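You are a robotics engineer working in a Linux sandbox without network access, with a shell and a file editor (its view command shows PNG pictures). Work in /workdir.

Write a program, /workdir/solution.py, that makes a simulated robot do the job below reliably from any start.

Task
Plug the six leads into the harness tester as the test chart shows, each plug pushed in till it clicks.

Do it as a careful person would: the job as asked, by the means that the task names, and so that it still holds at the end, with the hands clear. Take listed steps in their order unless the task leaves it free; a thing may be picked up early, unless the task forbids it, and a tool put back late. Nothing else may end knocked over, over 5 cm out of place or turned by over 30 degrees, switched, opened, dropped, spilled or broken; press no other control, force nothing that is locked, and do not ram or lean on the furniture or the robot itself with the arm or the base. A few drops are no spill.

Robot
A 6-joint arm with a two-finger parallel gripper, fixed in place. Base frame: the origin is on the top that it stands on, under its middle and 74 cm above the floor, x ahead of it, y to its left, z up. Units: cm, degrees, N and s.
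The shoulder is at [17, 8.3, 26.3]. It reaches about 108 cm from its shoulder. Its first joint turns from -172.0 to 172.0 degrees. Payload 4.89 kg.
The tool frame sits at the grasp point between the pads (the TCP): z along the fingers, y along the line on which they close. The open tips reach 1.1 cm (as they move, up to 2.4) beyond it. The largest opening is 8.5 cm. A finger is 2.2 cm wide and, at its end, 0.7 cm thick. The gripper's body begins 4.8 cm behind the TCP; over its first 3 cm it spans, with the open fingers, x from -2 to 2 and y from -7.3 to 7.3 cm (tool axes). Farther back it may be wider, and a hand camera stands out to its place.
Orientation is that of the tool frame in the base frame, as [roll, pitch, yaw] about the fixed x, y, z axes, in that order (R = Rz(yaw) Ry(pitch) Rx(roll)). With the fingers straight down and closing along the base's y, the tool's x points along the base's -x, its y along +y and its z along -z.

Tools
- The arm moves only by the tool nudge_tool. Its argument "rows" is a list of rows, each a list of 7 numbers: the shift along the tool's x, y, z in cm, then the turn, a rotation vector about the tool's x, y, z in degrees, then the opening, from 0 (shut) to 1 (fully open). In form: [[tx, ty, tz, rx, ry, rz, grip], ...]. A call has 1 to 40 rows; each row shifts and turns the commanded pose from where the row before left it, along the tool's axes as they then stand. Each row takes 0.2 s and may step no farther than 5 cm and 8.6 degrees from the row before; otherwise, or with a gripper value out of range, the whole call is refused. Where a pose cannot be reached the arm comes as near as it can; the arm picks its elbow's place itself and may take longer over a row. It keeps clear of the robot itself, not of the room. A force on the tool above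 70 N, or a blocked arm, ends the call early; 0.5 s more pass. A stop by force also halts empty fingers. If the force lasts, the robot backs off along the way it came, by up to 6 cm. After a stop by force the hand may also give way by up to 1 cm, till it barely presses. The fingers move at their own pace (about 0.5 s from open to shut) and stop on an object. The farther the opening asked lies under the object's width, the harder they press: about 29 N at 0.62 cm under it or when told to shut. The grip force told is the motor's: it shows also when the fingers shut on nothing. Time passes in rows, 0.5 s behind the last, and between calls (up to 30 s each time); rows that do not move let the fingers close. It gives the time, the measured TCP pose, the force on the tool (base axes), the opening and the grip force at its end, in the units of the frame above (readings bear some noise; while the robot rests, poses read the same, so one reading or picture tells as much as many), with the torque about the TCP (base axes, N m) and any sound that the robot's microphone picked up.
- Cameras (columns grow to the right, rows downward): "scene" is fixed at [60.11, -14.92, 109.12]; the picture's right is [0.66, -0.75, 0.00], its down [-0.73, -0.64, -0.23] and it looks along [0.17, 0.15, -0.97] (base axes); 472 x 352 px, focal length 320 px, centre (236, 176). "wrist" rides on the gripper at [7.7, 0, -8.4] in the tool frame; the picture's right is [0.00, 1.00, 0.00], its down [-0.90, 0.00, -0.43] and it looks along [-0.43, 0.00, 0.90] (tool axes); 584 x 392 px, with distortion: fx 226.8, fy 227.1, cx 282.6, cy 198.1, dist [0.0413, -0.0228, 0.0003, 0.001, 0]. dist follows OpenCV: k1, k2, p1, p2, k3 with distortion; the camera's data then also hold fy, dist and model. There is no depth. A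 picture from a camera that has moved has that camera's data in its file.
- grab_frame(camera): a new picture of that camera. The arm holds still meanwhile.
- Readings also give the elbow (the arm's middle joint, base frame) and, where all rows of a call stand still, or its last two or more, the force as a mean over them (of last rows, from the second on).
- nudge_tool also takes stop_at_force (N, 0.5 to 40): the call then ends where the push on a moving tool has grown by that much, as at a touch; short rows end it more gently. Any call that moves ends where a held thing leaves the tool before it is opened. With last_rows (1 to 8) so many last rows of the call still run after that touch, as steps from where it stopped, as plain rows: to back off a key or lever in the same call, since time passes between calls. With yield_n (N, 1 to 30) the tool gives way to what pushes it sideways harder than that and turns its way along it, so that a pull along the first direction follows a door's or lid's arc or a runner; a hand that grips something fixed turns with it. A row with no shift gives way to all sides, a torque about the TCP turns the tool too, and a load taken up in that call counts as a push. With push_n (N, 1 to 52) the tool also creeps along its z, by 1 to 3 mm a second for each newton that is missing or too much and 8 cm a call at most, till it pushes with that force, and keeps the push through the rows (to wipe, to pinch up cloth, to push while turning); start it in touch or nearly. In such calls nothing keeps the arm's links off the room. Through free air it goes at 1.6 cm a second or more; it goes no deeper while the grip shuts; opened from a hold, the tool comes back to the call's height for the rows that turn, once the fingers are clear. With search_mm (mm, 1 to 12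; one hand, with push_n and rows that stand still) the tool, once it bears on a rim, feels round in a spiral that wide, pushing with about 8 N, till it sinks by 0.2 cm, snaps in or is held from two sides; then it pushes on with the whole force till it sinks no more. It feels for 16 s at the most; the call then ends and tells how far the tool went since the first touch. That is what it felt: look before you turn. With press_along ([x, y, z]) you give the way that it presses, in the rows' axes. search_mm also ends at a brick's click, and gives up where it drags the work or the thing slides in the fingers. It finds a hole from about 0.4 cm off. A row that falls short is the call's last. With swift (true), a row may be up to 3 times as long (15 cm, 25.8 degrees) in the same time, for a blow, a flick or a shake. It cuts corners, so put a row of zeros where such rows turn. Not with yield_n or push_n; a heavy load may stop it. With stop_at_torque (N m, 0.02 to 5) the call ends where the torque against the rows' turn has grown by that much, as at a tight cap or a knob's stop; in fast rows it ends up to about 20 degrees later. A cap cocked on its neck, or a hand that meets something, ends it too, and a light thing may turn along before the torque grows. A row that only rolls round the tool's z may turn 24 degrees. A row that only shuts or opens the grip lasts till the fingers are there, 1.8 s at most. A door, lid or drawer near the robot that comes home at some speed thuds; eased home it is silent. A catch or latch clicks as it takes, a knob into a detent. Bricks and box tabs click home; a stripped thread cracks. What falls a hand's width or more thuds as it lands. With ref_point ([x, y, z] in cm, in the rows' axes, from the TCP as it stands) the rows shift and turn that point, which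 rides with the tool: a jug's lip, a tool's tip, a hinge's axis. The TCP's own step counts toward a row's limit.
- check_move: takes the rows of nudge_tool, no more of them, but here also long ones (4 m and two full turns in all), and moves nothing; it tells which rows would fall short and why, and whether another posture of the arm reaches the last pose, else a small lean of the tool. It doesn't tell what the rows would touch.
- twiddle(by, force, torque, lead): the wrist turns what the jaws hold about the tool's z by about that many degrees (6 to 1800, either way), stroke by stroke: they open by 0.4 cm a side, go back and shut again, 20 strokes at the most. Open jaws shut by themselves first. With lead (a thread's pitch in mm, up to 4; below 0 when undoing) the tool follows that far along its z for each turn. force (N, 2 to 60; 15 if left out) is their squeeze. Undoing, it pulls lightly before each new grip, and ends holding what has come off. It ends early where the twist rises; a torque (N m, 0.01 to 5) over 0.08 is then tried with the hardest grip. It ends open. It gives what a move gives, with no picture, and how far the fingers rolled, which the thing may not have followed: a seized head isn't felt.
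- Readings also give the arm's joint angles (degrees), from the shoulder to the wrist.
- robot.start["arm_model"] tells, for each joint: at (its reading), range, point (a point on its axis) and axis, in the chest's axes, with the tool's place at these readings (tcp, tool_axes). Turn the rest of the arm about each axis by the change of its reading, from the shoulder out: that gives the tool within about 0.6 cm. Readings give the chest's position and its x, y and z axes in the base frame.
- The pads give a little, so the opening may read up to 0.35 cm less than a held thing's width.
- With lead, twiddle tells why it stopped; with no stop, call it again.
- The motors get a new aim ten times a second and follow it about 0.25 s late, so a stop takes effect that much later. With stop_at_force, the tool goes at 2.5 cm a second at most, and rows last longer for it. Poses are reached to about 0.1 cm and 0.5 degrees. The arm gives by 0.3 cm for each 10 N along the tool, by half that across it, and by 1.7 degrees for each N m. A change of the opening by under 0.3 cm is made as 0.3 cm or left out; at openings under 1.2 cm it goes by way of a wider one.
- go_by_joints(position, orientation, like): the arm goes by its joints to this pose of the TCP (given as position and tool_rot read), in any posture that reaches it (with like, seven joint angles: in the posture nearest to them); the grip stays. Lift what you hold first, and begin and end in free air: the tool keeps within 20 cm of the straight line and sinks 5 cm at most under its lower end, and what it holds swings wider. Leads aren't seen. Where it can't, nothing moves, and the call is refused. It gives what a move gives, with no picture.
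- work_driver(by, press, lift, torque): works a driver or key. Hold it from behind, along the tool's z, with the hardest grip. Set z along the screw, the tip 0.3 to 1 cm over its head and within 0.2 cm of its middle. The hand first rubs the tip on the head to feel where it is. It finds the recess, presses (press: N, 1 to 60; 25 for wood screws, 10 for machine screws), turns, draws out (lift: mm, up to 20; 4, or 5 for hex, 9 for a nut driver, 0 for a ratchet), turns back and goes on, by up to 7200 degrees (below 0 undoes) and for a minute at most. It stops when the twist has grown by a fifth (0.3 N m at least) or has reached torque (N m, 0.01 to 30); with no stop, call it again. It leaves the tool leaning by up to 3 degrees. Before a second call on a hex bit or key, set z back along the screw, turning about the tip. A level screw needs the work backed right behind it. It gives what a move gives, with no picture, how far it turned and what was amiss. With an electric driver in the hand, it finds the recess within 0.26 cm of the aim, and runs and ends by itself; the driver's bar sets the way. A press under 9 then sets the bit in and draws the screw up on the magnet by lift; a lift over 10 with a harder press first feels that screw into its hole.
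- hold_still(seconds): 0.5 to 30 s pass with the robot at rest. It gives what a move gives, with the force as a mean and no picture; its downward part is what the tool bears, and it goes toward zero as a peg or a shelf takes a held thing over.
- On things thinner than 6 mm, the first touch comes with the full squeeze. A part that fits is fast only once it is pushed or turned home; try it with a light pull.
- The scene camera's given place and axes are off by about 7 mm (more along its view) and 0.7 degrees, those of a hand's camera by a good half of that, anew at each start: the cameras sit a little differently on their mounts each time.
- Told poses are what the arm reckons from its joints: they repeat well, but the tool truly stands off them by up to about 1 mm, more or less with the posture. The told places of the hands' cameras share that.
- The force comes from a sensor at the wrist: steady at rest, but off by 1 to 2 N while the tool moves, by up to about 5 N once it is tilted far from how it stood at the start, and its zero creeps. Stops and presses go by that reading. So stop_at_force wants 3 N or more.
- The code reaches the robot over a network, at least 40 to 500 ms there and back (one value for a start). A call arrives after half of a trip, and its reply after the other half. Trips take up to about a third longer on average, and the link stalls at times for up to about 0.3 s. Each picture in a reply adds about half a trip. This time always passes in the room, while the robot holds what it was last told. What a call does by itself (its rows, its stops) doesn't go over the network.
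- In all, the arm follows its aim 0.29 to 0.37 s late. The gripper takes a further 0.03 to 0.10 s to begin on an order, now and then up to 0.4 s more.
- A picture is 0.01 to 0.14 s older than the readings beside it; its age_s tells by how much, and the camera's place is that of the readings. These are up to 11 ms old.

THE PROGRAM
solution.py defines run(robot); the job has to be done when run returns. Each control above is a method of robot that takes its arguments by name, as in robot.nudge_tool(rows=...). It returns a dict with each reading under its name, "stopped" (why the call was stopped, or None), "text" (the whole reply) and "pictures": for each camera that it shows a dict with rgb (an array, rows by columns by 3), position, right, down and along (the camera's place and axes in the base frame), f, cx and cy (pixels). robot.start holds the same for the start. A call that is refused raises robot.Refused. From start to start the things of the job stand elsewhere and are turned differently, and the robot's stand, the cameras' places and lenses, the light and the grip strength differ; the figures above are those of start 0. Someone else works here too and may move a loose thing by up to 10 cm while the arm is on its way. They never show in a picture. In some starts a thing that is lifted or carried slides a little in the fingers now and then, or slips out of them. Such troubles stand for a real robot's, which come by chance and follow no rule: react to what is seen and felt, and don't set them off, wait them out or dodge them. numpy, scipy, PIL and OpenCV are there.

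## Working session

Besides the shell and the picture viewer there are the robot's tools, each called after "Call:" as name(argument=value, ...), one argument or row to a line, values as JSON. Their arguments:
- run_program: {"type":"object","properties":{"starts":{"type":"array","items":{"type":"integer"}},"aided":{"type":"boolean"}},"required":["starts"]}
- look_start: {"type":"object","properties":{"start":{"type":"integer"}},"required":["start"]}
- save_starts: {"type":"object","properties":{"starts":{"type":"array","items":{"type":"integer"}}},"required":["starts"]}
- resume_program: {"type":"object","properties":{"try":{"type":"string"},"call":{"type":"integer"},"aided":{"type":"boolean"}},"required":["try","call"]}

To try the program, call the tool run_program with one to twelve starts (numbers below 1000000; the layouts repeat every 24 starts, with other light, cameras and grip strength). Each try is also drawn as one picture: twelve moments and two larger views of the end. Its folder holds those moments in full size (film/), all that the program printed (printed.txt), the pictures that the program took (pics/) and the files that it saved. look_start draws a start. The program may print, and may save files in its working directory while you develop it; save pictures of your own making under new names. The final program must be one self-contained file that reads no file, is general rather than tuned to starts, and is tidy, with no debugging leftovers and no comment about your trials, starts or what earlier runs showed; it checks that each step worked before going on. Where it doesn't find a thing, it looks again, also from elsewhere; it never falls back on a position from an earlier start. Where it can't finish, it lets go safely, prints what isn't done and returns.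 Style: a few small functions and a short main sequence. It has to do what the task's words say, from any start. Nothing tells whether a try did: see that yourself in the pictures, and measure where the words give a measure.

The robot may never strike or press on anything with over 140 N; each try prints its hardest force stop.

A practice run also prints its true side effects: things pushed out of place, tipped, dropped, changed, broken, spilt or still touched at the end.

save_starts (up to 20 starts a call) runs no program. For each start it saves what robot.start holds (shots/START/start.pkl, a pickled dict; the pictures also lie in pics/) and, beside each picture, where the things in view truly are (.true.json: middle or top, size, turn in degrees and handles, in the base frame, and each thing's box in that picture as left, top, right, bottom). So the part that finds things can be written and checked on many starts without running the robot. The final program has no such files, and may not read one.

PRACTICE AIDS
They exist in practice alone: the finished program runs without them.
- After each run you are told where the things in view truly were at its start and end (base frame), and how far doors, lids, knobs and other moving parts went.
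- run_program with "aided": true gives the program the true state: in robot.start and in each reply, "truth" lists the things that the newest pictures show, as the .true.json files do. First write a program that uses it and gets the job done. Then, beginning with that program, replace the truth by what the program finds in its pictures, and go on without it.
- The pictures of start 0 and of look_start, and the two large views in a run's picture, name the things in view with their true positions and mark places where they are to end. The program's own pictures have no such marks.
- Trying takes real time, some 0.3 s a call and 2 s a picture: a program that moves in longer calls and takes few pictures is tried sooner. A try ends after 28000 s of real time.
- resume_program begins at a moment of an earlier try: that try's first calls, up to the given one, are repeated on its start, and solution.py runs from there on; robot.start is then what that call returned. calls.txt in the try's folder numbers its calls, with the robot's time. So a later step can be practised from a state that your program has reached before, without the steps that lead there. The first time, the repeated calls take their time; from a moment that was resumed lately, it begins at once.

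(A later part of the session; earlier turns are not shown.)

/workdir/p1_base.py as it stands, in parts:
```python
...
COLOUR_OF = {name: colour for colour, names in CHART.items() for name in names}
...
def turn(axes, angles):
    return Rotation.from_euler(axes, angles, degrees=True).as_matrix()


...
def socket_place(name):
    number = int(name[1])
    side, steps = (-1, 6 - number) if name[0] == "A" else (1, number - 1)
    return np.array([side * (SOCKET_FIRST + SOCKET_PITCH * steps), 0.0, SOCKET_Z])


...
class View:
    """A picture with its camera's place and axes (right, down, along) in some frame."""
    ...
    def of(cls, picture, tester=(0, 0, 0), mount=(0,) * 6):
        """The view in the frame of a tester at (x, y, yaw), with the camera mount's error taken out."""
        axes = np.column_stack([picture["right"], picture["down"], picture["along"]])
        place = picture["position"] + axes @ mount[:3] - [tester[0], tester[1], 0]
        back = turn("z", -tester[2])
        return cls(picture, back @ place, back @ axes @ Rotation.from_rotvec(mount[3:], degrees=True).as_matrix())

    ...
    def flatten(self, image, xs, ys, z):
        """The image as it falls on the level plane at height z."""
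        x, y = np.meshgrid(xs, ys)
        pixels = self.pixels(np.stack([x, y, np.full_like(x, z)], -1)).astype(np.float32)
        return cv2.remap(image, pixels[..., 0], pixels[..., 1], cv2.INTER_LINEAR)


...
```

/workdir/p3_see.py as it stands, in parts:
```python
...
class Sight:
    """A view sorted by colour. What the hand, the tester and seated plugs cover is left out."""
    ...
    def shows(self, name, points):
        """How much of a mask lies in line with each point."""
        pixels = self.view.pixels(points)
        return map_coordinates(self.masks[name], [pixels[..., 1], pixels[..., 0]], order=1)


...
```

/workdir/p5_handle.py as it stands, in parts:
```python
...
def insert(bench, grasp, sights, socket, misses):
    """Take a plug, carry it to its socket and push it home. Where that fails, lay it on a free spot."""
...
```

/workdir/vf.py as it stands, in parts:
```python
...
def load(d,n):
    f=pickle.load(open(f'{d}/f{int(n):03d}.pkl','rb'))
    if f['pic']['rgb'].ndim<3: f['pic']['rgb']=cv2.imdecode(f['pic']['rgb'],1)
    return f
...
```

```bash
cd /workdir && cat dev.py main_a.py build.sh lg.sh; cat vf.py seat.py
```

```text
# ---------------------------------------------------------------- dev only
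import pickle, time, traceback
np.set_printoptions(suppress=True, linewidth=200)
LOG = open('log.txt', 'w')
class Proxy:
    def __init__(s, robot):
        s._r = robot; s.start = robot.start; s.Refused = robot.Refused; s.n = 0; s.truth = None; s.arm = None; s.calls = 0; s.bench = None
        global PROXY; PROXY = s
    def __getattr__(s, name):
        f = getattr(s._r, name)
        def call(**k):
            r = f(**k); s.calls += 1
            if name == 'grab_frame':
                s.n += 1; s.truth = r.get('truth'); a = s.arm; pic = dict(r['pictures'][k['camera']])
                pic['rgb'] = cv2.imencode('.png', pic['rgb'])[1]
                pickle.dump(dict(pic=pic, truth=s.truth, tester=a.tester, mount=a.mount, white=a.white, seated={n: COLOUR_OF[n] for n in s.bench.seated} if s.bench else {},
                                 reply={x: a.reply[x] for x in ('position', 'tool_rot', 'grip_width', 'clock')}, call=s.calls), open(f'f{s.n:03d}.pkl', 'wb'))
            elif r.get('stopped') and 'as much as was asked' not in r['stopped']: log('  stopped:', r['stopped'][:150])
            if 'heard' in r['text'] and 'heard: snap\n' not in r['text'] + '\n': log('  ', [l for l in r['text'].split('\n') if 'heard' in l])
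            return r
        return call
_init = Arm.__init__
def _init2(self, robot):
    robot = Proxy(robot); _init(self, robot); robot.arm = self
Arm.__init__ = _init2
_binit = Bench.__init__
def _binit2(self, arm):
    _binit(self, arm); arm.robot.bench = self
    pickle.dump((arm.tester, arm.mount, arm.white, arm.hand), open('calib.pkl', 'wb'))
Bench.__init__ = _binit2
T0 = time.time()
def log(*a):
    LOG.write(f"[c{PROXY.calls} f{PROXY.n} t{PROXY.arm.reply['clock']:.0f} w{time.time()-T0:.0f}] " + ' '.join(map(str, a)) + '\n'); LOG.flush()
def truth_near(bench, plug):
    t = bench.arm.tester; out = []
    for x in PROXY.truth or []:
        if x['name'] == plug.colour + ' plug':
            p = turn('z', -t[2]) @ (np.array(x['centre']) - [t[0], t[1], 0])
            out.append((np.linalg.norm(p - plug.place), f"TRUE d{(p - plug.place).round(2)} yaw {wrap(x['yaw'] - t[2]):.0f} tilt {x['tilt']} z {x.get('foot_top_z')}"))
    return min(out)[1] if out else ''


def resume(robot, rundir, start, seated=None, opening=FULL_OPEN):
    s = pickle.load(open(f'/workdir/shots/{start % 24}/start.pkl', 'rb'))
    for k in ('arm_model', 'chest position'): robot.start.setdefault(k, s[k])
    arm = Arm(robot)
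    arm.tester, arm.mount, arm.white, arm.hand = pickle.load(open(f'/workdir/runs/{rundir}/calib.pkl', 'rb'))
    arm.opening = opening
    bench = Bench(arm); bench.seated = set(seated or ())
    return arm, bench
def feel(arm):
    back = turn('z', -arm.tester[2]); r = arm.reply
    heard = [l for l in r['text'].split('\n') if 'heard' in l or 'sound' in l]
    return f"p{arm.pose()[0].round(2)} a{arm.pose()[1].round(1)} F{(back @ r['wrist_force']).round(1)} T{(back @ r['torque']).round(2)} w{r['grip_width']} {heard}"
def plug_all(bench):
    """Go through the leads that are not yet plugged in, one after the other."""
    colours = [colour for colour in CHART if bench.open_sockets(colour)]
    while colours:
        colour = next_lead(bench, colours)
        colours.remove(colour)
        while bench.open_sockets(colour) and plug_in(bench, colour):
            pass


def run(robot):
    arm = Arm(robot)
    calibrate(arm)
    bench = Bench(arm)
    for _ in range(3):
        plug_all(bench)
        if check_sockets(bench, COLOUR_OF):
            break
    log("SEATED", len(bench.seated), sorted(set(COLOUR_OF) - bench.seated))
    bench.look_from(np.array([0, -12, 30.0]))
#!/bin/bash
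cd /workdir; cat p1_base.py p2_tester.py p3_see.py p4_bench.py p5_handle.py dev.py ${1:-main_a.py} > solution.py; python -m py_compile solution.py; python -m pyflakes solution.py 2>/dev/null
#!/bin/bash
# compact log: lg.sh RUNDIR
sed 's/ w[0-9]*\]/]/; s/ \+/ /g; s/\[ /[/g; s/ \]/]/g; s/TRUE d/T/; s/tilt /t/; s/yaw /y/; s/np.float64//g' /workdir/runs/$1/log.txt | awk '!/ socket [AB].* 0\.[789][0-9]* / || S' S=$2 | cut -c1-${W:-150}
import sys,pickle,cv2,numpy as np
ims=[]
def load(d,n):
    f=pickle.load(open(f'{d}/f{int(n):03d}.pkl','rb'))
    if f['pic']['rgb'].ndim<3: f['pic']['rgb']=cv2.imdecode(f['pic']['rgb'],1)
    return f
if __name__=="__main__":
    d=sys.argv[1]
    for n in sys.argv[2:]:
        z=n.endswith('z'); n=n.rstrip('z')
        im=load(d,n)['pic']['rgb'][...,::-1].copy()
        if z: im=cv2.resize(im[130:326,140:432],(584,392),interpolation=cv2.INTER_CUBIC)
        im=cv2.resize(im,(584,392))
        cv2.putText(im,n,(5,20),0,.7,(255,0,255),2); ims.append(im)
    k=2 if len(ims)<=6 else 3
    while len(ims)%k: ims.append(ims[0]*0)
    cv2.imwrite('tmp/a.png',np.vstack([np.hstack(ims[i:i+k]) for i in range(0,len(ims),k)]))
import sys,glob,pickle,numpy as np
from scipy.spatial.transform import Rotation as R
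d=sys.argv[1]
def sp(name):
    n=int(name[1]); s,k=(-1,6-n) if name[0]=='A' else (1,n-1); return s*(3.5+4.2*k)
state={}
for fn in sorted(glob.glob(d+'/f[0-9]*.pkl')):
    f=pickle.load(open(fn,'rb')); t=f['tester']
    for x in f['truth'] or []:
        if x['name'].endswith(' plug') and 'yaw' in x:
            p=R.from_euler('z',-t[2],degrees=True).as_matrix()@(np.array(x['centre'])-[t[0],t[1],0])
            c=x['name'].split()[0]
            for s,col in f['seated'].items():
                if col==c and abs(p[0]-sp(s))<1 and p[1]>-3.5 and p[2]>3:
                    v=(round(p[1],1),round(p[2],1),round((x['yaw']-t[2]+180)%360-180),x['tilt'])
                    if s not in state or abs(state[s][0][0]-v[0])>.11 or abs(state[s][0][2]-v[2])>1 or abs(state[s][0][3]-v[3])>1: print(fn[-8:],f['call'],s,c,v); state[s]=[v,fn]
                    state[s][1]=fn[-8:]
print({s:v[1] for s,v in state.items()})
```

```bash
cd /workdir && ls runs && ./lg.sh 016_start8 1 | head -200
```

```text
002_start1
004_start0
005_start0
006_start0
007_start0
008_start0
009_start0
010_start19
010_start8
011_start10
011_start15
011_start17
011_start21
011_start4
011_start9
012_start0
013_start10
013_start19
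013_start8
014_start19
015_start8
016_start10
016_start8
[c27 f10 t30] {'red': ([(6, -7, 4), (12, -6, 5)],), 'blue': ([(-39, 3, 18)],), 'yellow': ([(29, -17, 10), (35, -16, 11)],), 'white': ([(-14, -16, 21),
[c33 f13 t39] plug red A1 [6.12 -6.89 0.8] [4.3 0. 0.] 0.84 0.13 T[-0.06 -0.07 0.] y4 t90 z [0.0, 1.6]
[c37 f13 t46] grasp [4.3 0. 42.] 2.75 run-up 0 0.13 1.88
[c38 f14 t46] hold 1.88 slid 0.08 0.78 T[0.03 -0.01 0.03] y4 t90 z [0.0, 1.6]
[c41 f15 t68] hold 1.88 slid -0.0 0.76 T[0.01 -0.03 0.09] y-0 t90 z [5.1, 6.7]
[c43 f15 t74] push A1 0 0 (0, 0, 0) [-0.12 0.84 -0.07] 1.88 ['snap'] True
[c51 f18 t85] plug red B2 [8.2 -8.63 0.8] [-56.9 0. 0.] 0.85 1.04 T[-0.09 0.05 0.] y-57 t90 z [0.0, 1.6]
[c55 f20 t89] pull red 0.89 0.44 [-1.4 -14.6 2.5] [-65. 0. 5.] lift 0.7 to [2.6 -9.3 0.8] [-47. 0. 0.]
[c59 f20 t99] pinch 0.43
[c68 f23 t115] plug red B2 [2.89 -9.6 0.8] [-51. 0. 0.] 0.82 0.94 T[-0.16 0.03 0.] y-51 t90 z [0.0, 1.6]
[c73 f23 t127] grasp [-51. 0. 22.] 2.75 run-up 6 0.94 1.92
[c74 f24 t127] hold 1.92 slid 0.04 0.81 T[-0.01 -0.05 -0.03] y-52 t90 z [0.0, 1.6]
[c76 f25 t134] hold 1.92 slid -0.08 0.73 T[0.04 -0.11 0.03] y-1 t90 z [4.9, 6.6]
[c78 f25 t141] push B2 0 0 (0, 0, 0) [-0.14 0.75 -0.05] 1.88 ['snap'] True
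[c86 f28 t152] {'blue': ([(-39, 3, 18)],), 'yellow': ([(35, -16, 11), (29, -17, 11)],), 'white': ([(-14, -16, 13), (-20, -18, 19)], 'orange'), 'orange
[c92 f31 t161] plug orange B6 [-1.47 -5.04 0.8] [-25.4 0. 0.] 0.85 0.43 T[-0.11 -0.07 0.] y-25 t90 z [0.0, 1.6]
[c96 f31 t168] grasp [-11.4 0. 42.] 3.31 run-up 0 0.43 0.41
[c96 f31 t168] TROUBLE the orange plug is not square in the fingers
[c103 f33 t180] socket A5 [0.72 -0.31 0.] [-18.7 0. 0.] 0.24 T[0.24 -0.75 -3.85] y-25 t90 z [0.0, 1.6]
[c107 f35 t183] socket B6 [0.05 1.13 0.] [-1. 0. 0.] 0.03 T[-25.42 -2.41 -3.85] y-20 t90 z [0.0, 1.6]
[c113 f38 t191] plug orange B6 [-0.74 -2.63 0.8] [-19.8 0. 0.] 0.84 0.33 T[-0.12 -0.08 0.] y-20 t90 z [0.0, 1.6]
[c117 f38 t198] grasp [-5.8 0. 32.] 3.31 run-up 0 0.33 1.92
[c118 f39 t198] hold 1.92 slid 0.0 0.7 T[-0.03 0.03 0.07] y-6 t91 z [0.0, 1.7]
[c121 f40 t219] hold 1.92 slid 0.1 0.77 T[0.08 0.05 0.04] y-1 t92 z [5.0, 6.7]
[c123 f40 t225] push B6 0 0 (0, 0, 0) [-0.11 0.85 -0.04] 1.88 ['snap'] True
[c133 f44 t238] plug orange A5 [-13.72 -12.3 0.8] [87.7 0. 0.] 0.75 0.67 T[-0.03 0.01 0.] y88 t89 z [0.0, 1.7]
[c137 f46 t243] pull orange 1.16 0.63 [1.6 -13.4 2.7] [-99. 0. 25.] lift 0.7 to [-8.5 -7.5 0.8] [68. 0. 0.]
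[c141 f46 t252] pinch 0.36
[c150 f49 t268] plug orange A5 [-9.58 -10.36 0.8] [77.5 0. 0.] 0.83 0.64 T[-0.07 -0.11 0.1] y78 t86 z [-0.1, 1.8]
[c154 f49 t278] grasp [63.5 0. 32.] 3.31 run-up 0 0.64 1.88
[c155 f50 t278] hold 1.88 slid 0.15 0.76 T[-0.19 0.14 0.08] y63 t89 z [0.0, 1.7]
[c157 f51 t285] hold 1.92 slid 0.17 0.75 T[-0.02 0.11 0.05] y1 t89 z [5.0, 6.7]
[c159 f51 t292] push A5 0 0 (0, 0, 0) [-0.1 0.82 -0.05] 1.92 ['snap'] True
[c167 f54 t302] {'blue': ([(-39, 3, 18)],), 'yellow': ([(35, -16, 11), (29, -17, 11)],), 'white': ([(-14, -16, 18), (-20, -18, 18)],), 'black': ([(11,
[c173 f57 t310] plug yellow A3 [29.35 -17.08 0.8] [11.4 0. 0.] 0.9 0.18 T[-0.12 -0.09 0.] y11 t90 z [0.0, 1.6]
[c177 f57 t317] grasp [11.4 0. 32.] 2.75 run-up 0 0.18 1.92
[c178 f58 t317] hold 1.92 slid -0.01 0.77 T[-0. -0.05 -0.04] y10 t91 z [0.0, 1.7]
[c181 f59 t344] hold 1.92 slid 0.03 0.77 T[0.06 -0.03 0.01] y-1 t91 z [5.1, 6.7]
[c183 f59 t351] push A3 0 0 (0, 0, 0) [-0.11 0.84 0.01] 1.88 ['snap'] True
[c191 f62 t364] plug yellow B4 [10.5 -22.34 0.8] [-95.2 0. 0.] 0.89 0.1 T[-0.09 -0.04 0.] y-95 t90 z [0.0, 1.6]
[c195 f62 t374] grasp [-95.2 0. 42.] 2.75 run-up 0 0.1 1.92
[c196 f63 t374] hold 1.92 slid 0.0 0.78 T[-0.16 0.03 0.] y-95 t90 z [0.0, 1.6]
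[c198 f64 t385] hold 1.92 slid -0.01 0.75 T[-0.02 -0.1 0.01] y-1 t90 z [5.0, 6.6]
[c200 f64 t392] push B4 0 0 (0, 0, 0) [-0.1 0.9 -0.07] 1.92 ['snap'] True
[c208 f67 t403] {'blue': ([(-38, 3, 18)],), 'white': ([(-14, -16, 18), (-20, -18, 18)],), 'black': ([(11, -18, -91), (14, -14, -96)], 'yellow', 'red',
[c214 f70 t411] plug white B5 [-14.22 -16. 0.8] [17.9 0. 0.] 0.9 0.21 T[-0.1 -0.11 0.] y18 t90 z [0.0, 1.6]
[c218 f70 t419] grasp [17.9 0. 22.] 2.75 run-up 0 0.21 1.92
[c219 f71 t419] hold 1.92 slid -0.03 0.76 T[0.07 -0.03 0.02] y18 t90 z [0.0, 1.6]
[c222 f72 t442] hold 1.88 slid -0.01 0.74 T[-0.05 -0.03 0.06] y-0 t91 z [5.2, 6.9]
[c224 f72 t448] push B5 0 0 (0, 0, 0) [-0.12 0.78 -0.08] 1.88 ['snap'] True
[c232 f75 t458] plug white A4 [-5.1 -21.08 0.8] [90. 0. 0.] 0.91 0.08 T[-0.11 -0.07 0.] y90 t90 z [0.0, 1.6]
[c236 f75 t469] grasp [90. 0. 32.] 2.75 run-up 0 0.08 1.88
[c237 f76 t469] hold 1.88 slid 0.04 0.84 T[-0.02 0.02 0.] y90 t90 z [0.0, 1.6]
[c239 f77 t480] hold 1.92 slid 0.07 0.72 T[-0.01 0.05 0.02] y-0 t90 z [5.0, 6.6]
[c241 f77 t486] push A4 0 0 (0, 0, 0) [-0.12 0.8 -0.07] 1.92 ['snap'] True
[c249 f80 t496] {'blue': ([(-39, 3, 18)],), 'black': ([(12, -18, -91), (14, -14, -96)], 'yellow', 'white', 'red')}
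[c255 f83 t506] plug blue B1 [-33.31 5.05 0.8] [17.2 0. 0.] 0.89 None T[-0.07 -0.06 0.] y17 t90 z [0.0, 1.6]
[c259 f85 t511] pull blue 0.69 0.28 [-31.4 -1.5 2.7] [-4. 0. 25.] lift 4.0 to [-28.1 -11.7 0.8] [17. 0. 0.]
[c263 f85 t520] pinch 0.32
[c273 f88 t544] plug blue B1 [-25.01 -11.26 0.8] [-14.7 0. 0.] 0.9 0.08 T[-0.06 -0.02 0.] y-15 t90 z [0.0, 1.6]
[c277 f88 t552] grasp [-14.7 0. 10.] 2.75 run-up 0 0.08 1.88
[c278 f89 t552] hold 1.88 slid -0.14 0.71 T[0.02 -0.15 0.02] y-15 t90 z [0.0, 1.6]
[c281 f90 t572] hold 1.88 slid -0.04 0.66 T[0.02 0.05 0.07] y-0 t89 z [5.1, 6.8]
[c283 f90 t578] push B1 0 0 (0, 0, 0) [-0.12 0.74 -0.06] 1.88 ['snap'] True
[c295 f95 t593] plug blue A2 [-20.98 -15.98 0.8] [74.1 0. 0.] 0.89 0.05 T[-0.06 -0.05 0.] y74 t90 z [0.0, 1.6]
[c299 f95 t602] grasp [74.1 0. 22.] 2.75 run-up 0 0.05 1.88
[c300 f96 t602] hold 1.88 slid -0.06 0.78 T[-0.05 0.03 0.03] y74 t90 z [0.0, 1.6]
[c302 f97 t610] hold 1.92 slid 0.16 0.75 T[-0. 0.14 0.09] y1 t90 z [5.2, 6.8]
[c304 f97 t616] push A2 0 0 (0, 0, 0) [-0.12 0.81 -0.08] 1.88 ['snap'] True
[c312 f100 t628] {'black': ([(12, -18, -91), (14, -14, -97)], 'blue', 'yellow', 'white', 'red')}
[c318 f103 t634] plug black A6 [14.44 -14.47 0.8] [-97.2 0. 0.] 0.82 0.21 T[-0.12 -0.07 0.] y-97 t90 z [0.0, 1.6]
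[c322 f103 t644] grasp [-97.2 0. 42.] 2.75 run-up 0 0.21 1.92
[c323 f104 t644] hold 1.92 slid 0.0 0.74 T[-0.04 0.04 -0.1] y-97 t90 z [0.0, 1.6]
[c325 f105 t659] hold 1.92 slid 0.01 0.78 
[c327 f105 t665] push A6 0 0 (0, 0, 0) [-0.11 0.81 0.01] 1.92 ['snap'] True
[c335 f108 t675] plug black B3 [8.25 -17.55 0.8] [-91.6 0. 0.] 0.81 0.06 T[-11.87 16.05 3.8] y-0 t90 z [3.8, 5.5]
[c339 f108 t685] grasp [-91.6 0. 32.] 2.75 run-up 0 0.06 1.92
[c340 f109 t685] hold 1.92 slid -0.04 0.78 T[-0.18 0.04 -0.05] y-92 t90 z [0.0, 1.6]
[c342 f110 t694] hold 1.92 slid -0.02 0.73 T[0.02 -0.05 -0.09] y-1 t91 z [5.0, 6.7]
[c344 f110 t700] push B3 0 0 (0, 0, 0) [-0.14 0.86 -0.02] 1.88 ['snap'] True
[c350 f112 t708] socket A1 [0. -0.01 0.] [0.5 0. 0.] 0.59 T[-0.05 -0.03 -0.05] y-0 t90 z [3.8, 5.4]
[c350 f112 t708] socket A2 [-0. -0.21 0.] [0.7 0. 0.] 0.65 T[-0.15 0.16 -0.05] y-0 t90 z [3.8, 5.4]
[c352 f113 t710] socket A3 [0. -0.25 0.] [0.3 0. 0.] 0.66 T[-0.11 0.2 -0.05] y-0 t89 z [3.8, 5.4]
[c352 f113 t710] socket A4 [0.01 -0.23 0.] [0.6 0. 0.] 0.56 T[-0.07 0.17 -0.05] y-0 t89 z [3.8, 5.5]
[c354 f114 t712] socket A5 [-0.06 -0.25 0.] [0.6 0. 0.] 0.63 T[-0.11 0.18 0.05] y-0 t88 z [3.8, 5.5]
[c354 f114 t712] socket A6 [-0.01 -0.11 0.] [0.7 0. 0.] 0.59 
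[c356 f115 t715] socket B1 [-0.02 -0.07 0.] [0.2 0. 0.] 0.65 T[-0.1 0.05 -0.05] y-0 t90 z [3.8, 5.4]
[c356 f115 t715] socket B2 [0.01 -0.34 0.] [-0.2 0. 0.] 0.64 T[-0.16 0.25 -0.05] y-0 t90 z [3.8, 5.4]
[c358 f116 t717] socket B3 [-0.02 -0.12 0.] [-0.7 0. 0.] 0.61 T[-0.09 0.02 -0.05] y-0 t90 z [3.8, 5.4]
[c358 f116 t717] socket B4 [0.02 -0.32 0.] [-1. 0. 0.] 0.67 T[-0.16 0.28 -0.05] y-0 t90 z [3.8, 5.4]
[c360 f117 t719] socket B5 [-0.01 -0.21 0.] [-0.4 0. 0.] 0.56 T[-0.08 0.16 -0.05] y-0 t90 z [3.8, 5.4]
[c360 f117 t719] socket B6 [-0.01 -0.22 0.] [0.3 0. 0.] 0.62 T[-0.11 0.1 -0.05] y-0 t90 z [3.8, 5.4]
[c364 f117 t725] reseat B5 1.92
[c365 f117 t725] ['heard: pop']
[c366 f117 t730] push B5 0 0 (0, 0, 0) [-0.11 0.58 0.05] 1.88 ['snap'] True
[c372 f117 t740] reseat B4 1.92
[c373 f117 t740] ['heard: pop']
[c374 f117 t744] push B4 0 0 (0, 0, 0) [-0.06 -0.22 0.06] 1.92 [] True
[c376 f117 t748] push B4 0 0.3 (0, 0, 0) [-0.09 -0.13 0.18] 1.92 [] True
[c378 f117 t752] push B4 0 -0.3 (0, 0, 0) [-0.09 -0.32 -0.22] 1.92 [] True
[c380 f117 t756] push B4 0.25 0 (0, 0, 0) [0.32 -0.34 0.01] 1.92 [] True
[c382 f117 t760] push B4 -0.25 0 (0, 0, 0) [-0.12 0.55 0.12] 1.92 ['snap'] True
[c388 f117 t772] reseat A3 1.92
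[c389 f117 t772] ['heard: pop']
[c390 f117 t777] push A3 0 0 (0, 0, 0) [-0.11 0.47 0.02] 1.88 ['snap'] True
[c396 f117 t786] reseat A2 1.88
[c397 f117 t786] ['heard: pop']
[c398 f117 t791] push A2 0 0 (0, 0, 0) [-0.1 0.66 -0.04] 1.88 ['snap'] True
[c404 f117 t801] reseat B2 1.92
[c405 f117 t801] ['heard: pop']
[c406 f117 t806] push B2 0 0 (0, 0, 0) [-0.12 0.46 0.05] 1.88 ['snap'] True
[c412 f117 t816] reseat A4 1.92
[c413 f117 t816] ['heard: pop']
[c414 f117 t821] push A4 0 0 (0, 0, 0) [-0.13 0.55 0.02] 1.88 ['snap'] True
[c420 f117 t833] reseat B6 1.92
[c421 f117 t833] ['heard: pop']
[c422 f117 t838] push B6 0 0 (0, 0, 0) [-0.1 0.64 -0.07] 1.92 ['snap'] True
[c428 f117 t848] reseat A5 1.88
[c429 f117 t848] ['heard: pop']
[c430 f117 t854] push A5 0 0 (0, 0, 0) [-0.13 0.61 0.01] 1.88 ['snap'] True
[c436 f119 t861] socket A1 [0.01 -0.21 0.] [0.2 0. 0.] 0.61 T[-0.06 0.17 -0.05] y-0 t90 z [3.8, 5.4]
[c436 f119 t861] socket A2 [0.02 -0.18 0.] [-0.8 0. 0.] 0.64 T[-0.17 0.14 -0.05] y-0 t90 z [3.8, 5.4]
[c438 f120 t863] socket A3 [-0. -0.25 0.] [0.6 0. 0.] 0.66 T[-0.11 0.2 -0.05] y1 t90 z [3.8, 5.4]
[c438 f120 t863] socket A4 [0.02 -0.16 0.] [0.7 0. 0.] 0.56 T[-0.09 0.1 -0.05] y1 t90 z [3.8, 5.4]
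[c440 f121 t864] socket A5 [-0.03 -0.24 0.] [-0.1 0. 0.] 0.63 T[-0.14 0.17 -0.05] y-0 t89 z [3.8, 5.5]
[c440 f121 t864] socket A6 [0.01 -0.07 0.] [0.1 0. 0.] 0.6 
[c442 f122 t866] socket B1 [-0.02 -0.04 0.] [-0.4 0. 0.] 0.64 T[-0.1 0.03 -0.05] y-0 t90 z [3.8, 5.4]
[c442 f122 t866] socket B2 [0.01 -0.22 0.] [0.4 0. 0.] 0.62 T[-0.09 0.19 -0.05] y-0 t90 z [3.8, 5.4]
[c444 f123 t868] socket B3 [-0.03 -0.15 0.] [-0.4 0. 0.] 0.59 T[-0.08 0.04 -0.05] y-0 t90 z [3.8, 5.4]
[c444 f123 t868] socket B4 [0.04 -0.34 0.] [-1.4 0. 0.] 0.65 T[-0.18 0.31 0.05] y-0 t88 z [3.8, 5.5]
[c446 f124 t870] socket B5 [-0.04 -0.32 0.] [-0.6 0. 0.] 0.57 T[-0.05 0.28 -0.05] y-0 t90 z [3.8, 5.4]
[c446 f124 t870] socket B6 [-0.01 -0.15 0.] [0.2 0. 0.] 0.62 T[-0.11 0.02 -0.05] y-0 t89 z [3.8, 5.5]
[c450 f124 t876] reseat B5 1.92
[c451 f124 t876] ['heard: pop']
[c452 f124 t881] push B5 0 0 (0, 0, 0) [-0.11 0.38 0.04] 1.88 ['snap'] True
[c458 f124 t890] reseat B4 1.92
[c459 f124 t890] ['heard: pop']
[c460 f124 t894] push B4 0 0 (0, 0, 0) [-0.08 0.04 0.05] 1.92 [] True
[c462 f124 t898] push B4 0 0.3 (0, 0, 0) [-0.1 -0.42 0.4] 1.92 [] True
[c464 f124 t902] push B4 0 -0.3 (0, 0, 0) [0.02 -0.39 -0.31] 1.92 [] True
[c466 f124 t906] push B4 0.25 0 (0, 0, 0) [0.31 -0.4 0.02] 1.92 [] True
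[c468 f124 t911] push B4 -0.25 0 (0, 0, 0) [-0.11 0.5 0.03] 1.92 ['snap'] True
[c474 f124 t921] reseat A3 1.92
[c475 f124 t921] ['heard: pop']
[c476 f124 t926] push A3 0 0 (0, 0, 0) [-0.11 0.56 0.02] 1.92 ['snap'] True
[c482 f124 t936] reseat B2 1.92
[c483 f124 t936] ['heard: pop']
[c484 f124 t940] push B2 0 0 (0, 0, 0) [-0.08 -0.16 0.01] 1.92 [] True
[c486 f124 t944] push B2 0 0.3 (0, 0, 0) [-0. -0.33 0.34] 1.92 [] True
[c488 f124 t948] push B2 0 -0.3 (0, 0, 0) [0. -0.29 -0.3] 1.92 [] True
[c490 f124 t952] push B2 0.25 0 (0, 0, 0) [0.24 -0.33 -0.04] 1.92 [] True
[c492 f124 t956] push B2 -0.25 0 (0, 0, 0) [-0.1 0.6 -0.] 1.92 ['snap'] True
[c498 f124 t968] reseat A1 1.92
[c499 f124 t968] ['heard: pop']
[c500 f124 t973] push A1 0 0 (0, 0, 0) [-0.12 0.63 0.06] 1.88 ['snap'] True
[c506 f124 t984] reseat A5 1.92
[c507 f124 t984] ['heard: pop']
[c508 f124 t988] push A5 0 0 (0, 0, 0) [-0.07 0.19 0.04] 1.92 [] True
[c510 f124 t993] push A5 0 0.3 (0, 0, 0) [-0.07 -0.32 0.33] 1.92 [] True
[c512 f124 t997] push A5 0 -0.3 (0, 0, 0) [-0. -0.28 -0.28] 1.92 [] True
[c514 f124 t1000] push A5 0.25 0 (0, 0, 0) [0.25 -0.29 0.01] 1.92 [] True
[c516 f124 t1005] push A5 -0.25 0 (0, 0, 0) [-0.11 0.6 0.05] 1.92 ['snap'] True
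[c522 f126 t1013] socket A1 [-0.01 -0.19 0.] [1.6 0. 0.] 0.61 T[-0.05 0.15 -0.05] y1 t90 z [3.8, 5.4]
[c522 f126 t1013] socket A2 [-0. -0.34 0.] [-0. 0. 0.] 0.66 T[-0.15 0.29 -0.05] y-0 t90 z [3.8, 5.4]
[c524 f127 t1015] socket A3 [-0.01 -0.33 0.] [0.5 0. 0.] 0.67 T[-0.1 0.28 -0.05] y1 t90 z [3.8, 5.4]
[c524 f127 t1015] socket A4 [-0.01 -0.24 0.] [0.9 0. 0.] 0.57 T[-0.06 0.18 -0.05] y1 t90 z [3.8, 5.4]
[c526 f128 t1016] socket A5 [-0.06 -0.25 0.] [0.3 0. 0.] 0.64 T[-0.11 0.18 -0.05] y-0 t89 z [3.8, 5.5]
[c526 f128 t1016] socket A6 [-0.01 0.08 0.] [0.4 0. 0.] 0.58 
[c528 f129 t1018] socket B1 [-0.03 -0.23 0.] [-0.5 0. 0.] 0.64 T[-0.09 0.22 -0.05] y-0 t90 z [3.8, 5.4]
[c528 f129 t1018] socket B2 [0.01 -0.17 0.] [-0.4 0. 0.] 0.61 T[-0.16 0.08 -0.05] y-0 t90 z [3.8, 5.4]
[c530 f130 t1021] socket B3 [-0.01 -0.11 0.] [-0.3 0. 0.] 0.61 T[-0.09 0.01 -0.05] y-0 t90 z [3.8, 5.4]
[c530 f130 t1021] socket B4 [0.01 -0.37 0.] [-0.4 0. 0.] 0.67 T[-0.14 0.33 -0.05] y-0 t89 z [3.8, 5.5]
[c532 f131 t1023] socket B5 [-0.03 -0.33 0.] [0.9 0. 0.] 0.58 T[-0.06 0.14 -0.05] y-0 t89 z [3.8, 5.5]
[c532 f131 t1023] socket B6 [-0.01 -0.02 0.] [0.2 0. 0.] 0.62 T[-0.11 -0.1 -0.05] y-0 t90 z [3.8, 5.5]
[c536 f131 t1030] reseat B5 1.92
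[c537 f131 t1030] ['heard: pop']
[c538 f131 t1035] push B5 0 0 (0, 0, 0) [-0.12 0.53 0.07] 1.92 ['snap'] True
[c544 f131 t1044] reseat B4 1.92
[c545 f131 t1044] ['heard: pop']
[c546 f131 t1048] push B4 0 0 (0, 0, 0) [-0.08 -0.06 0.03] 1.92 [] True
[c548 f131 t1051] push B4 0 0.3 (0, 0, 0) [-0.07 -0.52 0.33] 1.92 [] True
[c550 f131 t1055] push B4 0 -0.3 (0, 0, 0) [-0.02 -0.44 -0.28] 1.92 [] True
[c552 f131 t1058] push B4 0.25 0 (0, 0, 0) [0.22 -0.49 0.06] 1.92 [] True
[c554 f131 t1063] push B4 -0.25 0 (0, 0, 0) [-0.14 0.43 0.03] 1.92 ['snap'] True
[c560 f131 t1073] reseat B1 1.92
[c561 f131 t1073] ['heard: pop']
[c562 f131 t1078] push B1 0 0 (0, 0, 0) [-0.13 0.57 -0.05] 1.88 ['snap'] True
[c568 f131 t1088] reseat A3 1.92
[c569 f131 t1088] ['heard: pop']
[c570 f131 t1092] push A3 0 0 (0, 0, 0) [-0.09 0.06 0.03] 1.92 [] True
[c572 f131 t1096] push A3 0 0.3 (0, 0, 0) [-0.06 -0.4 0.32] 1.92 [] True
[c574 f131 t1100] push A3 0 -0.3 (0, 0, 0) [-0.03 -0.4 -0.28] 1.92 [] True
[c576 f131 t1104] push A3 0.25 0 (0, 0, 0) [0.29 -0.4 -0.03] 1.92 [] True
[c578 f131 t1109] push A3 -0.25 0 (0, 0, 0) [-0.12 0.49 0.02] 1.92 ['snap'] True
[c584 f131 t1118] reseat A2 1.92
[c585 f131 t1118] ['heard: pop']
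[c586 f131 t1123] push A2 0 0 (0, 0, 0) [-0.11 0.48 0.02] 1.92 ['snap'] True
[c592 f131 t1132] reseat A4 1.88
[c593 f131 t1132] ['heard: pop']
[c594 f131 t1137] push A4 0 0 (0, 0, 0) [-0.09 0.61 -0.] 1.88 ['snap'] True
```

```bash
cd /workdir && ls runs/016_start8 | grep -v '^f[0-9]' ; cat runs/016_start8/printed.txt | head; nproc; free -g
```

```text
calib.pkl
calls.txt
film
film.png
log.txt
pics
printed.txt
solution.py
2
               total        used        free      shared  buff/cache   available
Mem:               3           0           3           0           0           3
Swap:              0           0           0
```

```bash
cd /workdir && python vf.py runs/016_start8 112 113 114z 116z && cp tmp/a.png tmp/b.png
```

```text
(no output)
```

View /workdir/tmp/b.png

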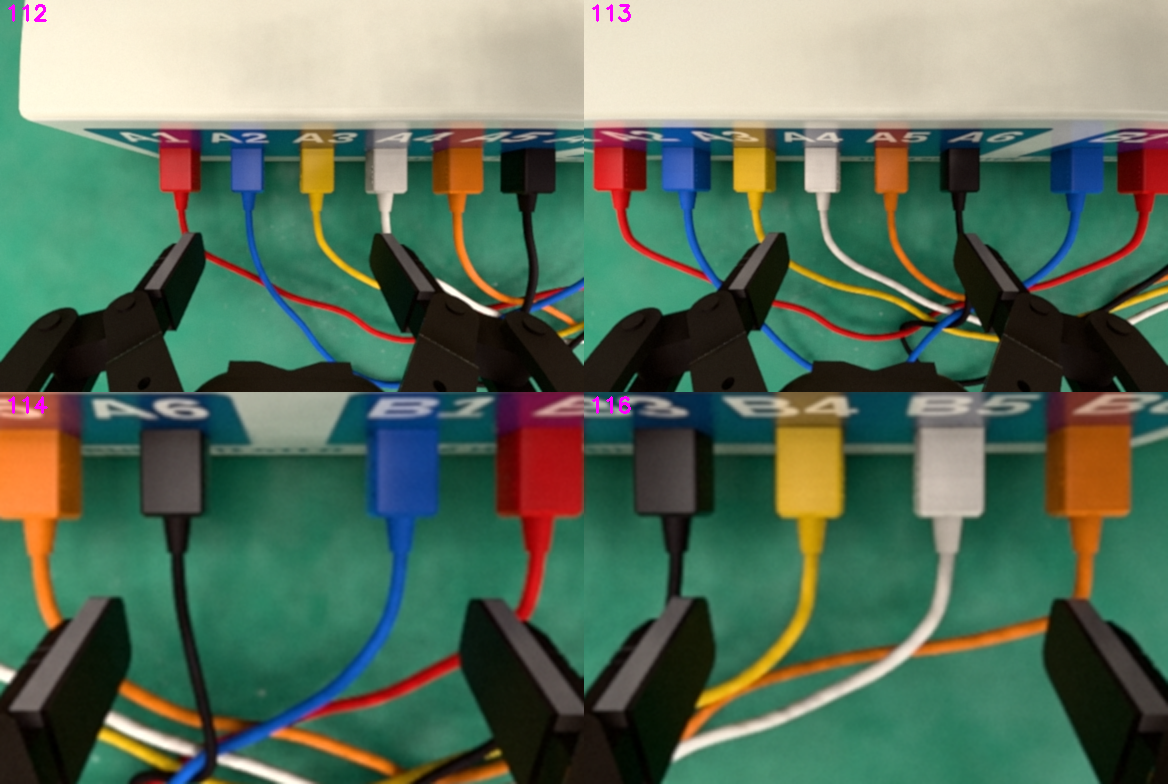

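```bash
cd /workdir && cat > tmp/sock.py <<'EOF'
import sys,glob,pickle
sys.path.insert(0,'/workdir')
exec(open('/workdir/p1_base.py').read()+open('/workdir/p2_tester.py').read()+open('/workdir/p3_see.py').read())
from vf import load
np.set_printoptions(suppress=True,linewidth=200)
def rear(sights,name):
    depths=np.arange(1.3,4.6,0.04)
    pts=socket_place(name)+np.array([[(x,-d,0.8) for x in (-0.65,0.65)] for d in depths])
    seen=np.min([s.shows(COLOUR_OF[name],pts) for s in sights],axis=0).mean(1)
    k=np.argmax(seen<0.5)
    return round(depths[k]-2.62,2), round(seen[:25].mean(),2)
for d in sys.argv[1:]:
    t,m,w,h=pickle.load(open(d+'/calib.pkl','rb'))
    S={}
    for fn in sorted(glob.glob(d+'/f[0-9]*.pkl')):
        n=int(fn[-7:-4]); f=load(d,n)
        if n<8: continue
        v=View.of(f['pic'],t,m)
        if v.place[1]>-4.2 and abs(v.place[2]-19)<0.7: S[n]=(Sight(v,w,h),f)
    for n in S:
        if n+1 in S and 3<S[n+1][0].view.place[0]-S[n][0].view.place[0]<12:
            a,b=S[n][0],S[n+1][0]
            out=[]
            for name in sorted(COLOUR_OF):
                x=socket_place(name)[0]
                if a.view.place[0]-3<x<b.view.place[0]+3:
                    tr=[turn('z',-t[2])@(np.array(q['centre'])-[t[0],t[1],0]) for q in S[n][1]['truth'] or [] if q['name']==COLOUR_OF[name]+' plug']
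                    tr=[round(-p[1]-1.42,2) for p in tr if abs(p[0]-x)<1 and p[2]>3]
                    out.append(f"{name}{rear([a,b],name)}T{tr}".replace('np.float64','').replace('np.float32',''))
            print(n,a.view.place.round(1),*out)
EOF
python tmp/sock.py runs/016_start8 runs/016_start10 | sed 's/[()]//g' | cut -c1-200
```

```text
32 [-8.9 -2.7 18.9] A4-1.32, 0.0T[] A5-1.32, 0.0T[] A6-1.32, 0.0T[]
34 [17.9 -2.7 18.9] B4-1.32, 0.0T[] B5-1.32, 0.0T[] B6-1.32, 0.0T[]
111 [-28.1  -2.9  18.7] A10.04, 1.0T[0.04] A20.08, 1.0T[0.05] A30.08, 1.0T[0.05]
112 [-17.9  -2.8  18.9] A20.08, 1.0T[0.05] A30.12, 1.0T[0.05] A40.08, 1.0T[0.06] A50.08, 1.0T[0.07]
113 [-9.  -2.9 18.9] A40.08, 1.0T[0.06] A50.08, 1.0T[0.07] A6-0.04, 1.0T[0.08]
114 [-0.  -2.7 19. ] B10.08, 1.0T[0.02] B20.04, 1.0T[0.09]
115 [ 8.9 -2.7 18.9] B20.08, 1.0T[0.09] B30.0, 1.0T[] B40.12, 1.0T[0.04] B50.08, 1.0T[0.05]
116 [18.  -2.8 18.8] B40.12, 1.0T[0.04] B50.08, 1.0T[0.05] B60.04, 1.0T[0.12]
118 [-28.1  -2.7  18.9] A10.04, 1.0T[0.04] A20.08, 1.0T[0.05] A30.12, 1.0T[0.05]
119 [-18.   -2.8  18.9] A20.08, 1.0T[0.05] A30.12, 1.0T[0.05] A40.08, 1.0T[0.06] A50.08, 1.0T[0.07]
120 [-9.  -2.7 18.8] A40.12, 1.0T[0.06] A50.08, 1.0T[0.07] A60.0, 1.0T[0.08]
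121 [ 0.  -2.7 18.9] B10.04, 1.0T[0.02] B20.04, 1.0T[0.02] B30.0, 1.0T[]
122 [ 9.  -2.8 19. ] B20.04, 1.0T[0.02] B3-0.04, 1.0T[] B40.12, 1.0T[0.04] B50.12, 1.0T[0.05]
123 [17.9 -2.8 18.9] B40.12, 1.0T[0.04] B50.08, 1.0T[0.05] B60.04, 1.0T[0.12]
125 [-27.9  -2.9  19. ] A10.04, 1.0T[0.04] A20.08, 1.0T[0.05] A30.12, 1.0T[0.05]
126 [-17.9  -2.8  18.9] A20.08, 1.0T[0.05] A30.08, 1.0T[0.05] A40.08, 1.0T[0.06] A50.04, 1.0T[0.07]
127 [-9.1 -2.6 18.9] A40.08, 1.0T[0.06] A50.04, 1.0T[0.07] A60.0, 1.0T[0.08]
128 [-0.  -2.8 18.9] B10.08, 1.0T[0.02] B20.04, 1.0T[0.09] B30.0, 1.0T[]
129 [ 9.  -2.9 19. ] B20.08, 1.0T[0.09] B30.0, 1.0T[] B40.12, 1.0T[0.04] B50.16, 1.0T[0.19]
130 [17.9 -2.7 19. ] B40.08, 1.0T[0.04] B50.16, 1.0T[0.19] B60.0, 1.0T[0.12]
94 [-27.5  -2.   19. ] A10.04, 1.0T[-0.09] A20.08, 1.0T[-0.09] A30.08, 1.0T[-0.09]
95 [-17.4  -2.2  19. ] A20.08, 1.0T[-0.09] A30.08, 1.0T[-0.09] A40.08, 1.0T[-0.1] A50.04, 1.0T[-0.1]
96 [-8.4 -2.1 19. ] A50.04, 1.0T[-0.1] A6-0.04, 1.0T[] B10.12, 1.0T[-0.1]
97 [ 0.5 -2.2 19.1] B10.04, 1.0T[-0.1] B20.04, 1.0T[-0.1] B30.0, 1.0T[]
98 [ 9.5 -2.1 19.1] B20.04, 1.0T[-0.1] B30.0, 1.0T[] B40.12, 1.0T[-0.11] B50.08, 1.0T[-0.11]
99 [18.5 -2.1 19. ] B4-1.32, 0.86T[-0.11] B5-1.32, 0.86T[-0.11] B6-1.32, 0.87T[-0.11]
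101 [-27.4  -2.2  19.1] A10.04, 1.0T[-0.09] A20.04, 1.0T[-0.09] A30.08, 1.0T[-0.09]
102 [-17.5  -2.1  19. ] A20.08, 1.0T[-0.09] A30.04, 1.0T[-0.09] A40.04, 1.0T[-0.1] A50.0, 1.0T[-0.1]
103 [-8.3 -2.1 19.1] A50.0, 1.0T[-0.1] A6-0.04, 1.0T[] B10.08, 1.0T[-0.1]
104 [ 0.5 -2.1 19.1] B10.04, 1.0T[-0.1] B20.04, 1.0T[-0.1] B3-0.04, 1.0T[]
105 [ 9.5 -2.1 19.1] B20.04, 1.0T[-0.1] B30.0, 1.0T[] B40.08, 1.0T[-0.11] B50.08, 1.0T[-0.11]
106 [18.6 -2.1 19. ] B4-1.32, 0.86T[-0.11] B5-1.32, 0.86T[-0.11] B6-1.32, 0.87T[-0.11]
123 [18.6 -2.1 18.9] B4-1.32, 0.88T[-0.11] B5-1.32, 0.87T[-0.11] B6-1.32, 0.85T[-0.11]
125 [-27.4  -2.3  18.8] A10.0, 1.0T[-0.09] A20.04, 1.0T[-0.09] A30.08, 1.0T[-0.09]
126 [-17.4  -2.1  19. ] A20.08, 1.0T[-0.09] A30.08, 1.0T[-0.09] A40.08, 1.0T[-0.1] A50.08, 1.0T[-0.1]
127 [-8.4 -2.1 19.1] A50.04, 1.0T[-0.1] A60.0, 1.0T[]
128 [ 0.5 -2.  19.1] B10.08, 1.0T[-0.1] B20.04, 1.0T[-0.1] B30.0, 1.0T[]
129 [ 9.6 -2.2 19.1] B20.08, 1.0T[-0.1] B30.0, 1.0T[] B40.08, 1.0T[-0.11] B50.08, 1.0T[-0.11]
130 [18.7 -2.2 19.1] B4-1.32, 0.88T[-0.11] B5-1.32, 0.88T[-0.11] B6-1.32, 0.89T[-0.11]
```

```bash
cd /workdir && for r in 016_start10 014_start19 015_start8 013_start19 013_start10; do echo $r; grep -h " push " runs/$r/log.txt | head -16 | sed 's/.*push//; s/ \+/ /g' | cut -c1-70; done
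```

```text
016_start10
 A1 0 0 (0, 0, 0) [-0.06 0.86 -0.1 ] 1.88 ['snap'] True
 B2 0 0 (0, 0, 0) [-0.09 0.75 -0.06] 1.88 ['snap'] True
 A6 0 0 (0, 0, 0) [-0.07 0.81 -0.06] 1.88 ['snap'] True
 B3 0 0 (0, 0, 0) [-0.1 0.9 -0.03] 1.91 ['snap'] True
 A3 0 0 (0, 0, 0) [-0.08 0.83 0.02] 1.88 ['snap'] True
 B4 0 0 (0, 0, 0) [-0.07 -0.01 -0.11] 1.88 [] True
 B4 0 0.3 (0, 0, 0) [ 0.06 -0.1 0.27] 1.88 [] True
 B4 0 -0.3 (0, 0, 0) [-0.09 0.81 -0.14] 1.88 ['snap'] True
 B5 0 0 (0, 0, 0) [-0.07 0.76 -0.07] 1.88 ['snap'] True
 A4 0 0 (0, 0, 0) [-0.09 0.66 -0.02] 1.91 ['snap'] True
 B6 0 0 (0, 0, 0) [ 0.03 0.77 -0.08] 2.01 ['snap'] True
 A5 0 0 (0, 0, 0) [-0.08 0.84 -0.07] 1.88 ['snap'] True
 B1 0 0 (0, 0, 0) [-0.09 0.82 -0.03] 1.88 ['snap'] True
 A2 0 0 (0, 0, 0) [-0.08 0.8 -0.03] 1.88 ['snap'] True
 B4 0 0 (0, 0, 0) [-0.07 0.54 -0.02] 1.91 ['snap'] True
 A4 0 0 (0, 0, 0) [-0.1 0.5 -0.02] 1.88 ['snap'] True
014_start19
 again
015_start8
013_start19
 A1 0 0 0.16 [12.9, 1.8, -8.1] 1.89 True
 B2 0 0 -1.26 [2.1, -0.8, -2.5] 1.92 False
 B2 0 0.25 -1.29 [1.1, -0.2, -5.0] 1.92 False
 B2 0 -0.25 -1.25 [0.6, -0.9, 0.9] 1.89 False
 B2 -0.2 0 -1.23 [-0.7, 0.5, -0.5] 1.92 False
 B2 0.2 0 -1.25 [-1.2, -3.7, 1.0] 1.92 False
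 B2 0 0 -0.15 [2.0, -0.9, 1.5] 1.89 True
 A6 0 0 0.08 [20.6, 0.2, -6.2] 1.92 True
 B3 0 0 0.04 [20.1, -1.3, -7.2] 1.89 True
 B6 0 0 -0.24 [1.4, 0.5, -2.6] 1.92 True
 A5 0 0 0.04 [21.0, 0.0, -6.7] 1.92 True
 B1 0 0 -0.53 [0.2, 1.4, -1.6] 1.92 False
 B1 0 0.25 -1.07 [0.3, 1.2, -1.7] 1.92 False
 B1 0 -0.25 -0.97 [0.5, 0.6, -1.3] 1.89 False
 B1 -0.2 0 -1.0 [0.8, 0.4, -1.7] 1.89 False
 B1 0.2 0 -0.52 [-0.4, -2.2, 1.0] 1.89 False
013_start10
 A1 0 0 -1.08 [1.8, -3.1, -0.8] 1.91 False
 A1 0 0.25 -1.07 [1.0, -2.5, -1.7] 1.91 False
 A1 0 -0.25 -0.15 [0.6, -2.0, 1.4] 1.91 True
 B2 0 0 0.04 [-6.2, -19.8, 1.3] 1.91 True
 B3 0 0 0.14 [-3.2, -17.1, -0.7] 1.88 True
 A6 0 0 -0.75 [0.8, -2.4, -0.2] 1.88 False
 A6 0 0.25 -0.31 [0.6, -2.7, -1.8] 1.91 False
 A6 0 -0.25 -0.73 [1.4, -2.1, -0.2] 1.88 False
 A6 -0.2 0 -0.64 [0.9, -3.0, 0.4] 1.88 False
 A6 0.2 0 -0.68 [1.6, -2.2, -0.9] 1.88 False
 A6 0 0 -0.69 [1.3, -0.8, -0.9] 1.88 False
 A6 0 0.25 -0.29 [0.7, -2.1, -1.6] 1.91 False
 A6 0 -0.25 -0.69 [1.0, -3.2, -0.5] 1.88 False
 A6 -0.2 0 -0.66 [0.7, -2.8, -0.7] 1.88 False
 A6 0.2 0 -0.72 [1.3, -2.3, -1.3] 1.88 False
 A6 0 0 0.06 [-1.7, -20.1, -2.9] 1.88 True
```

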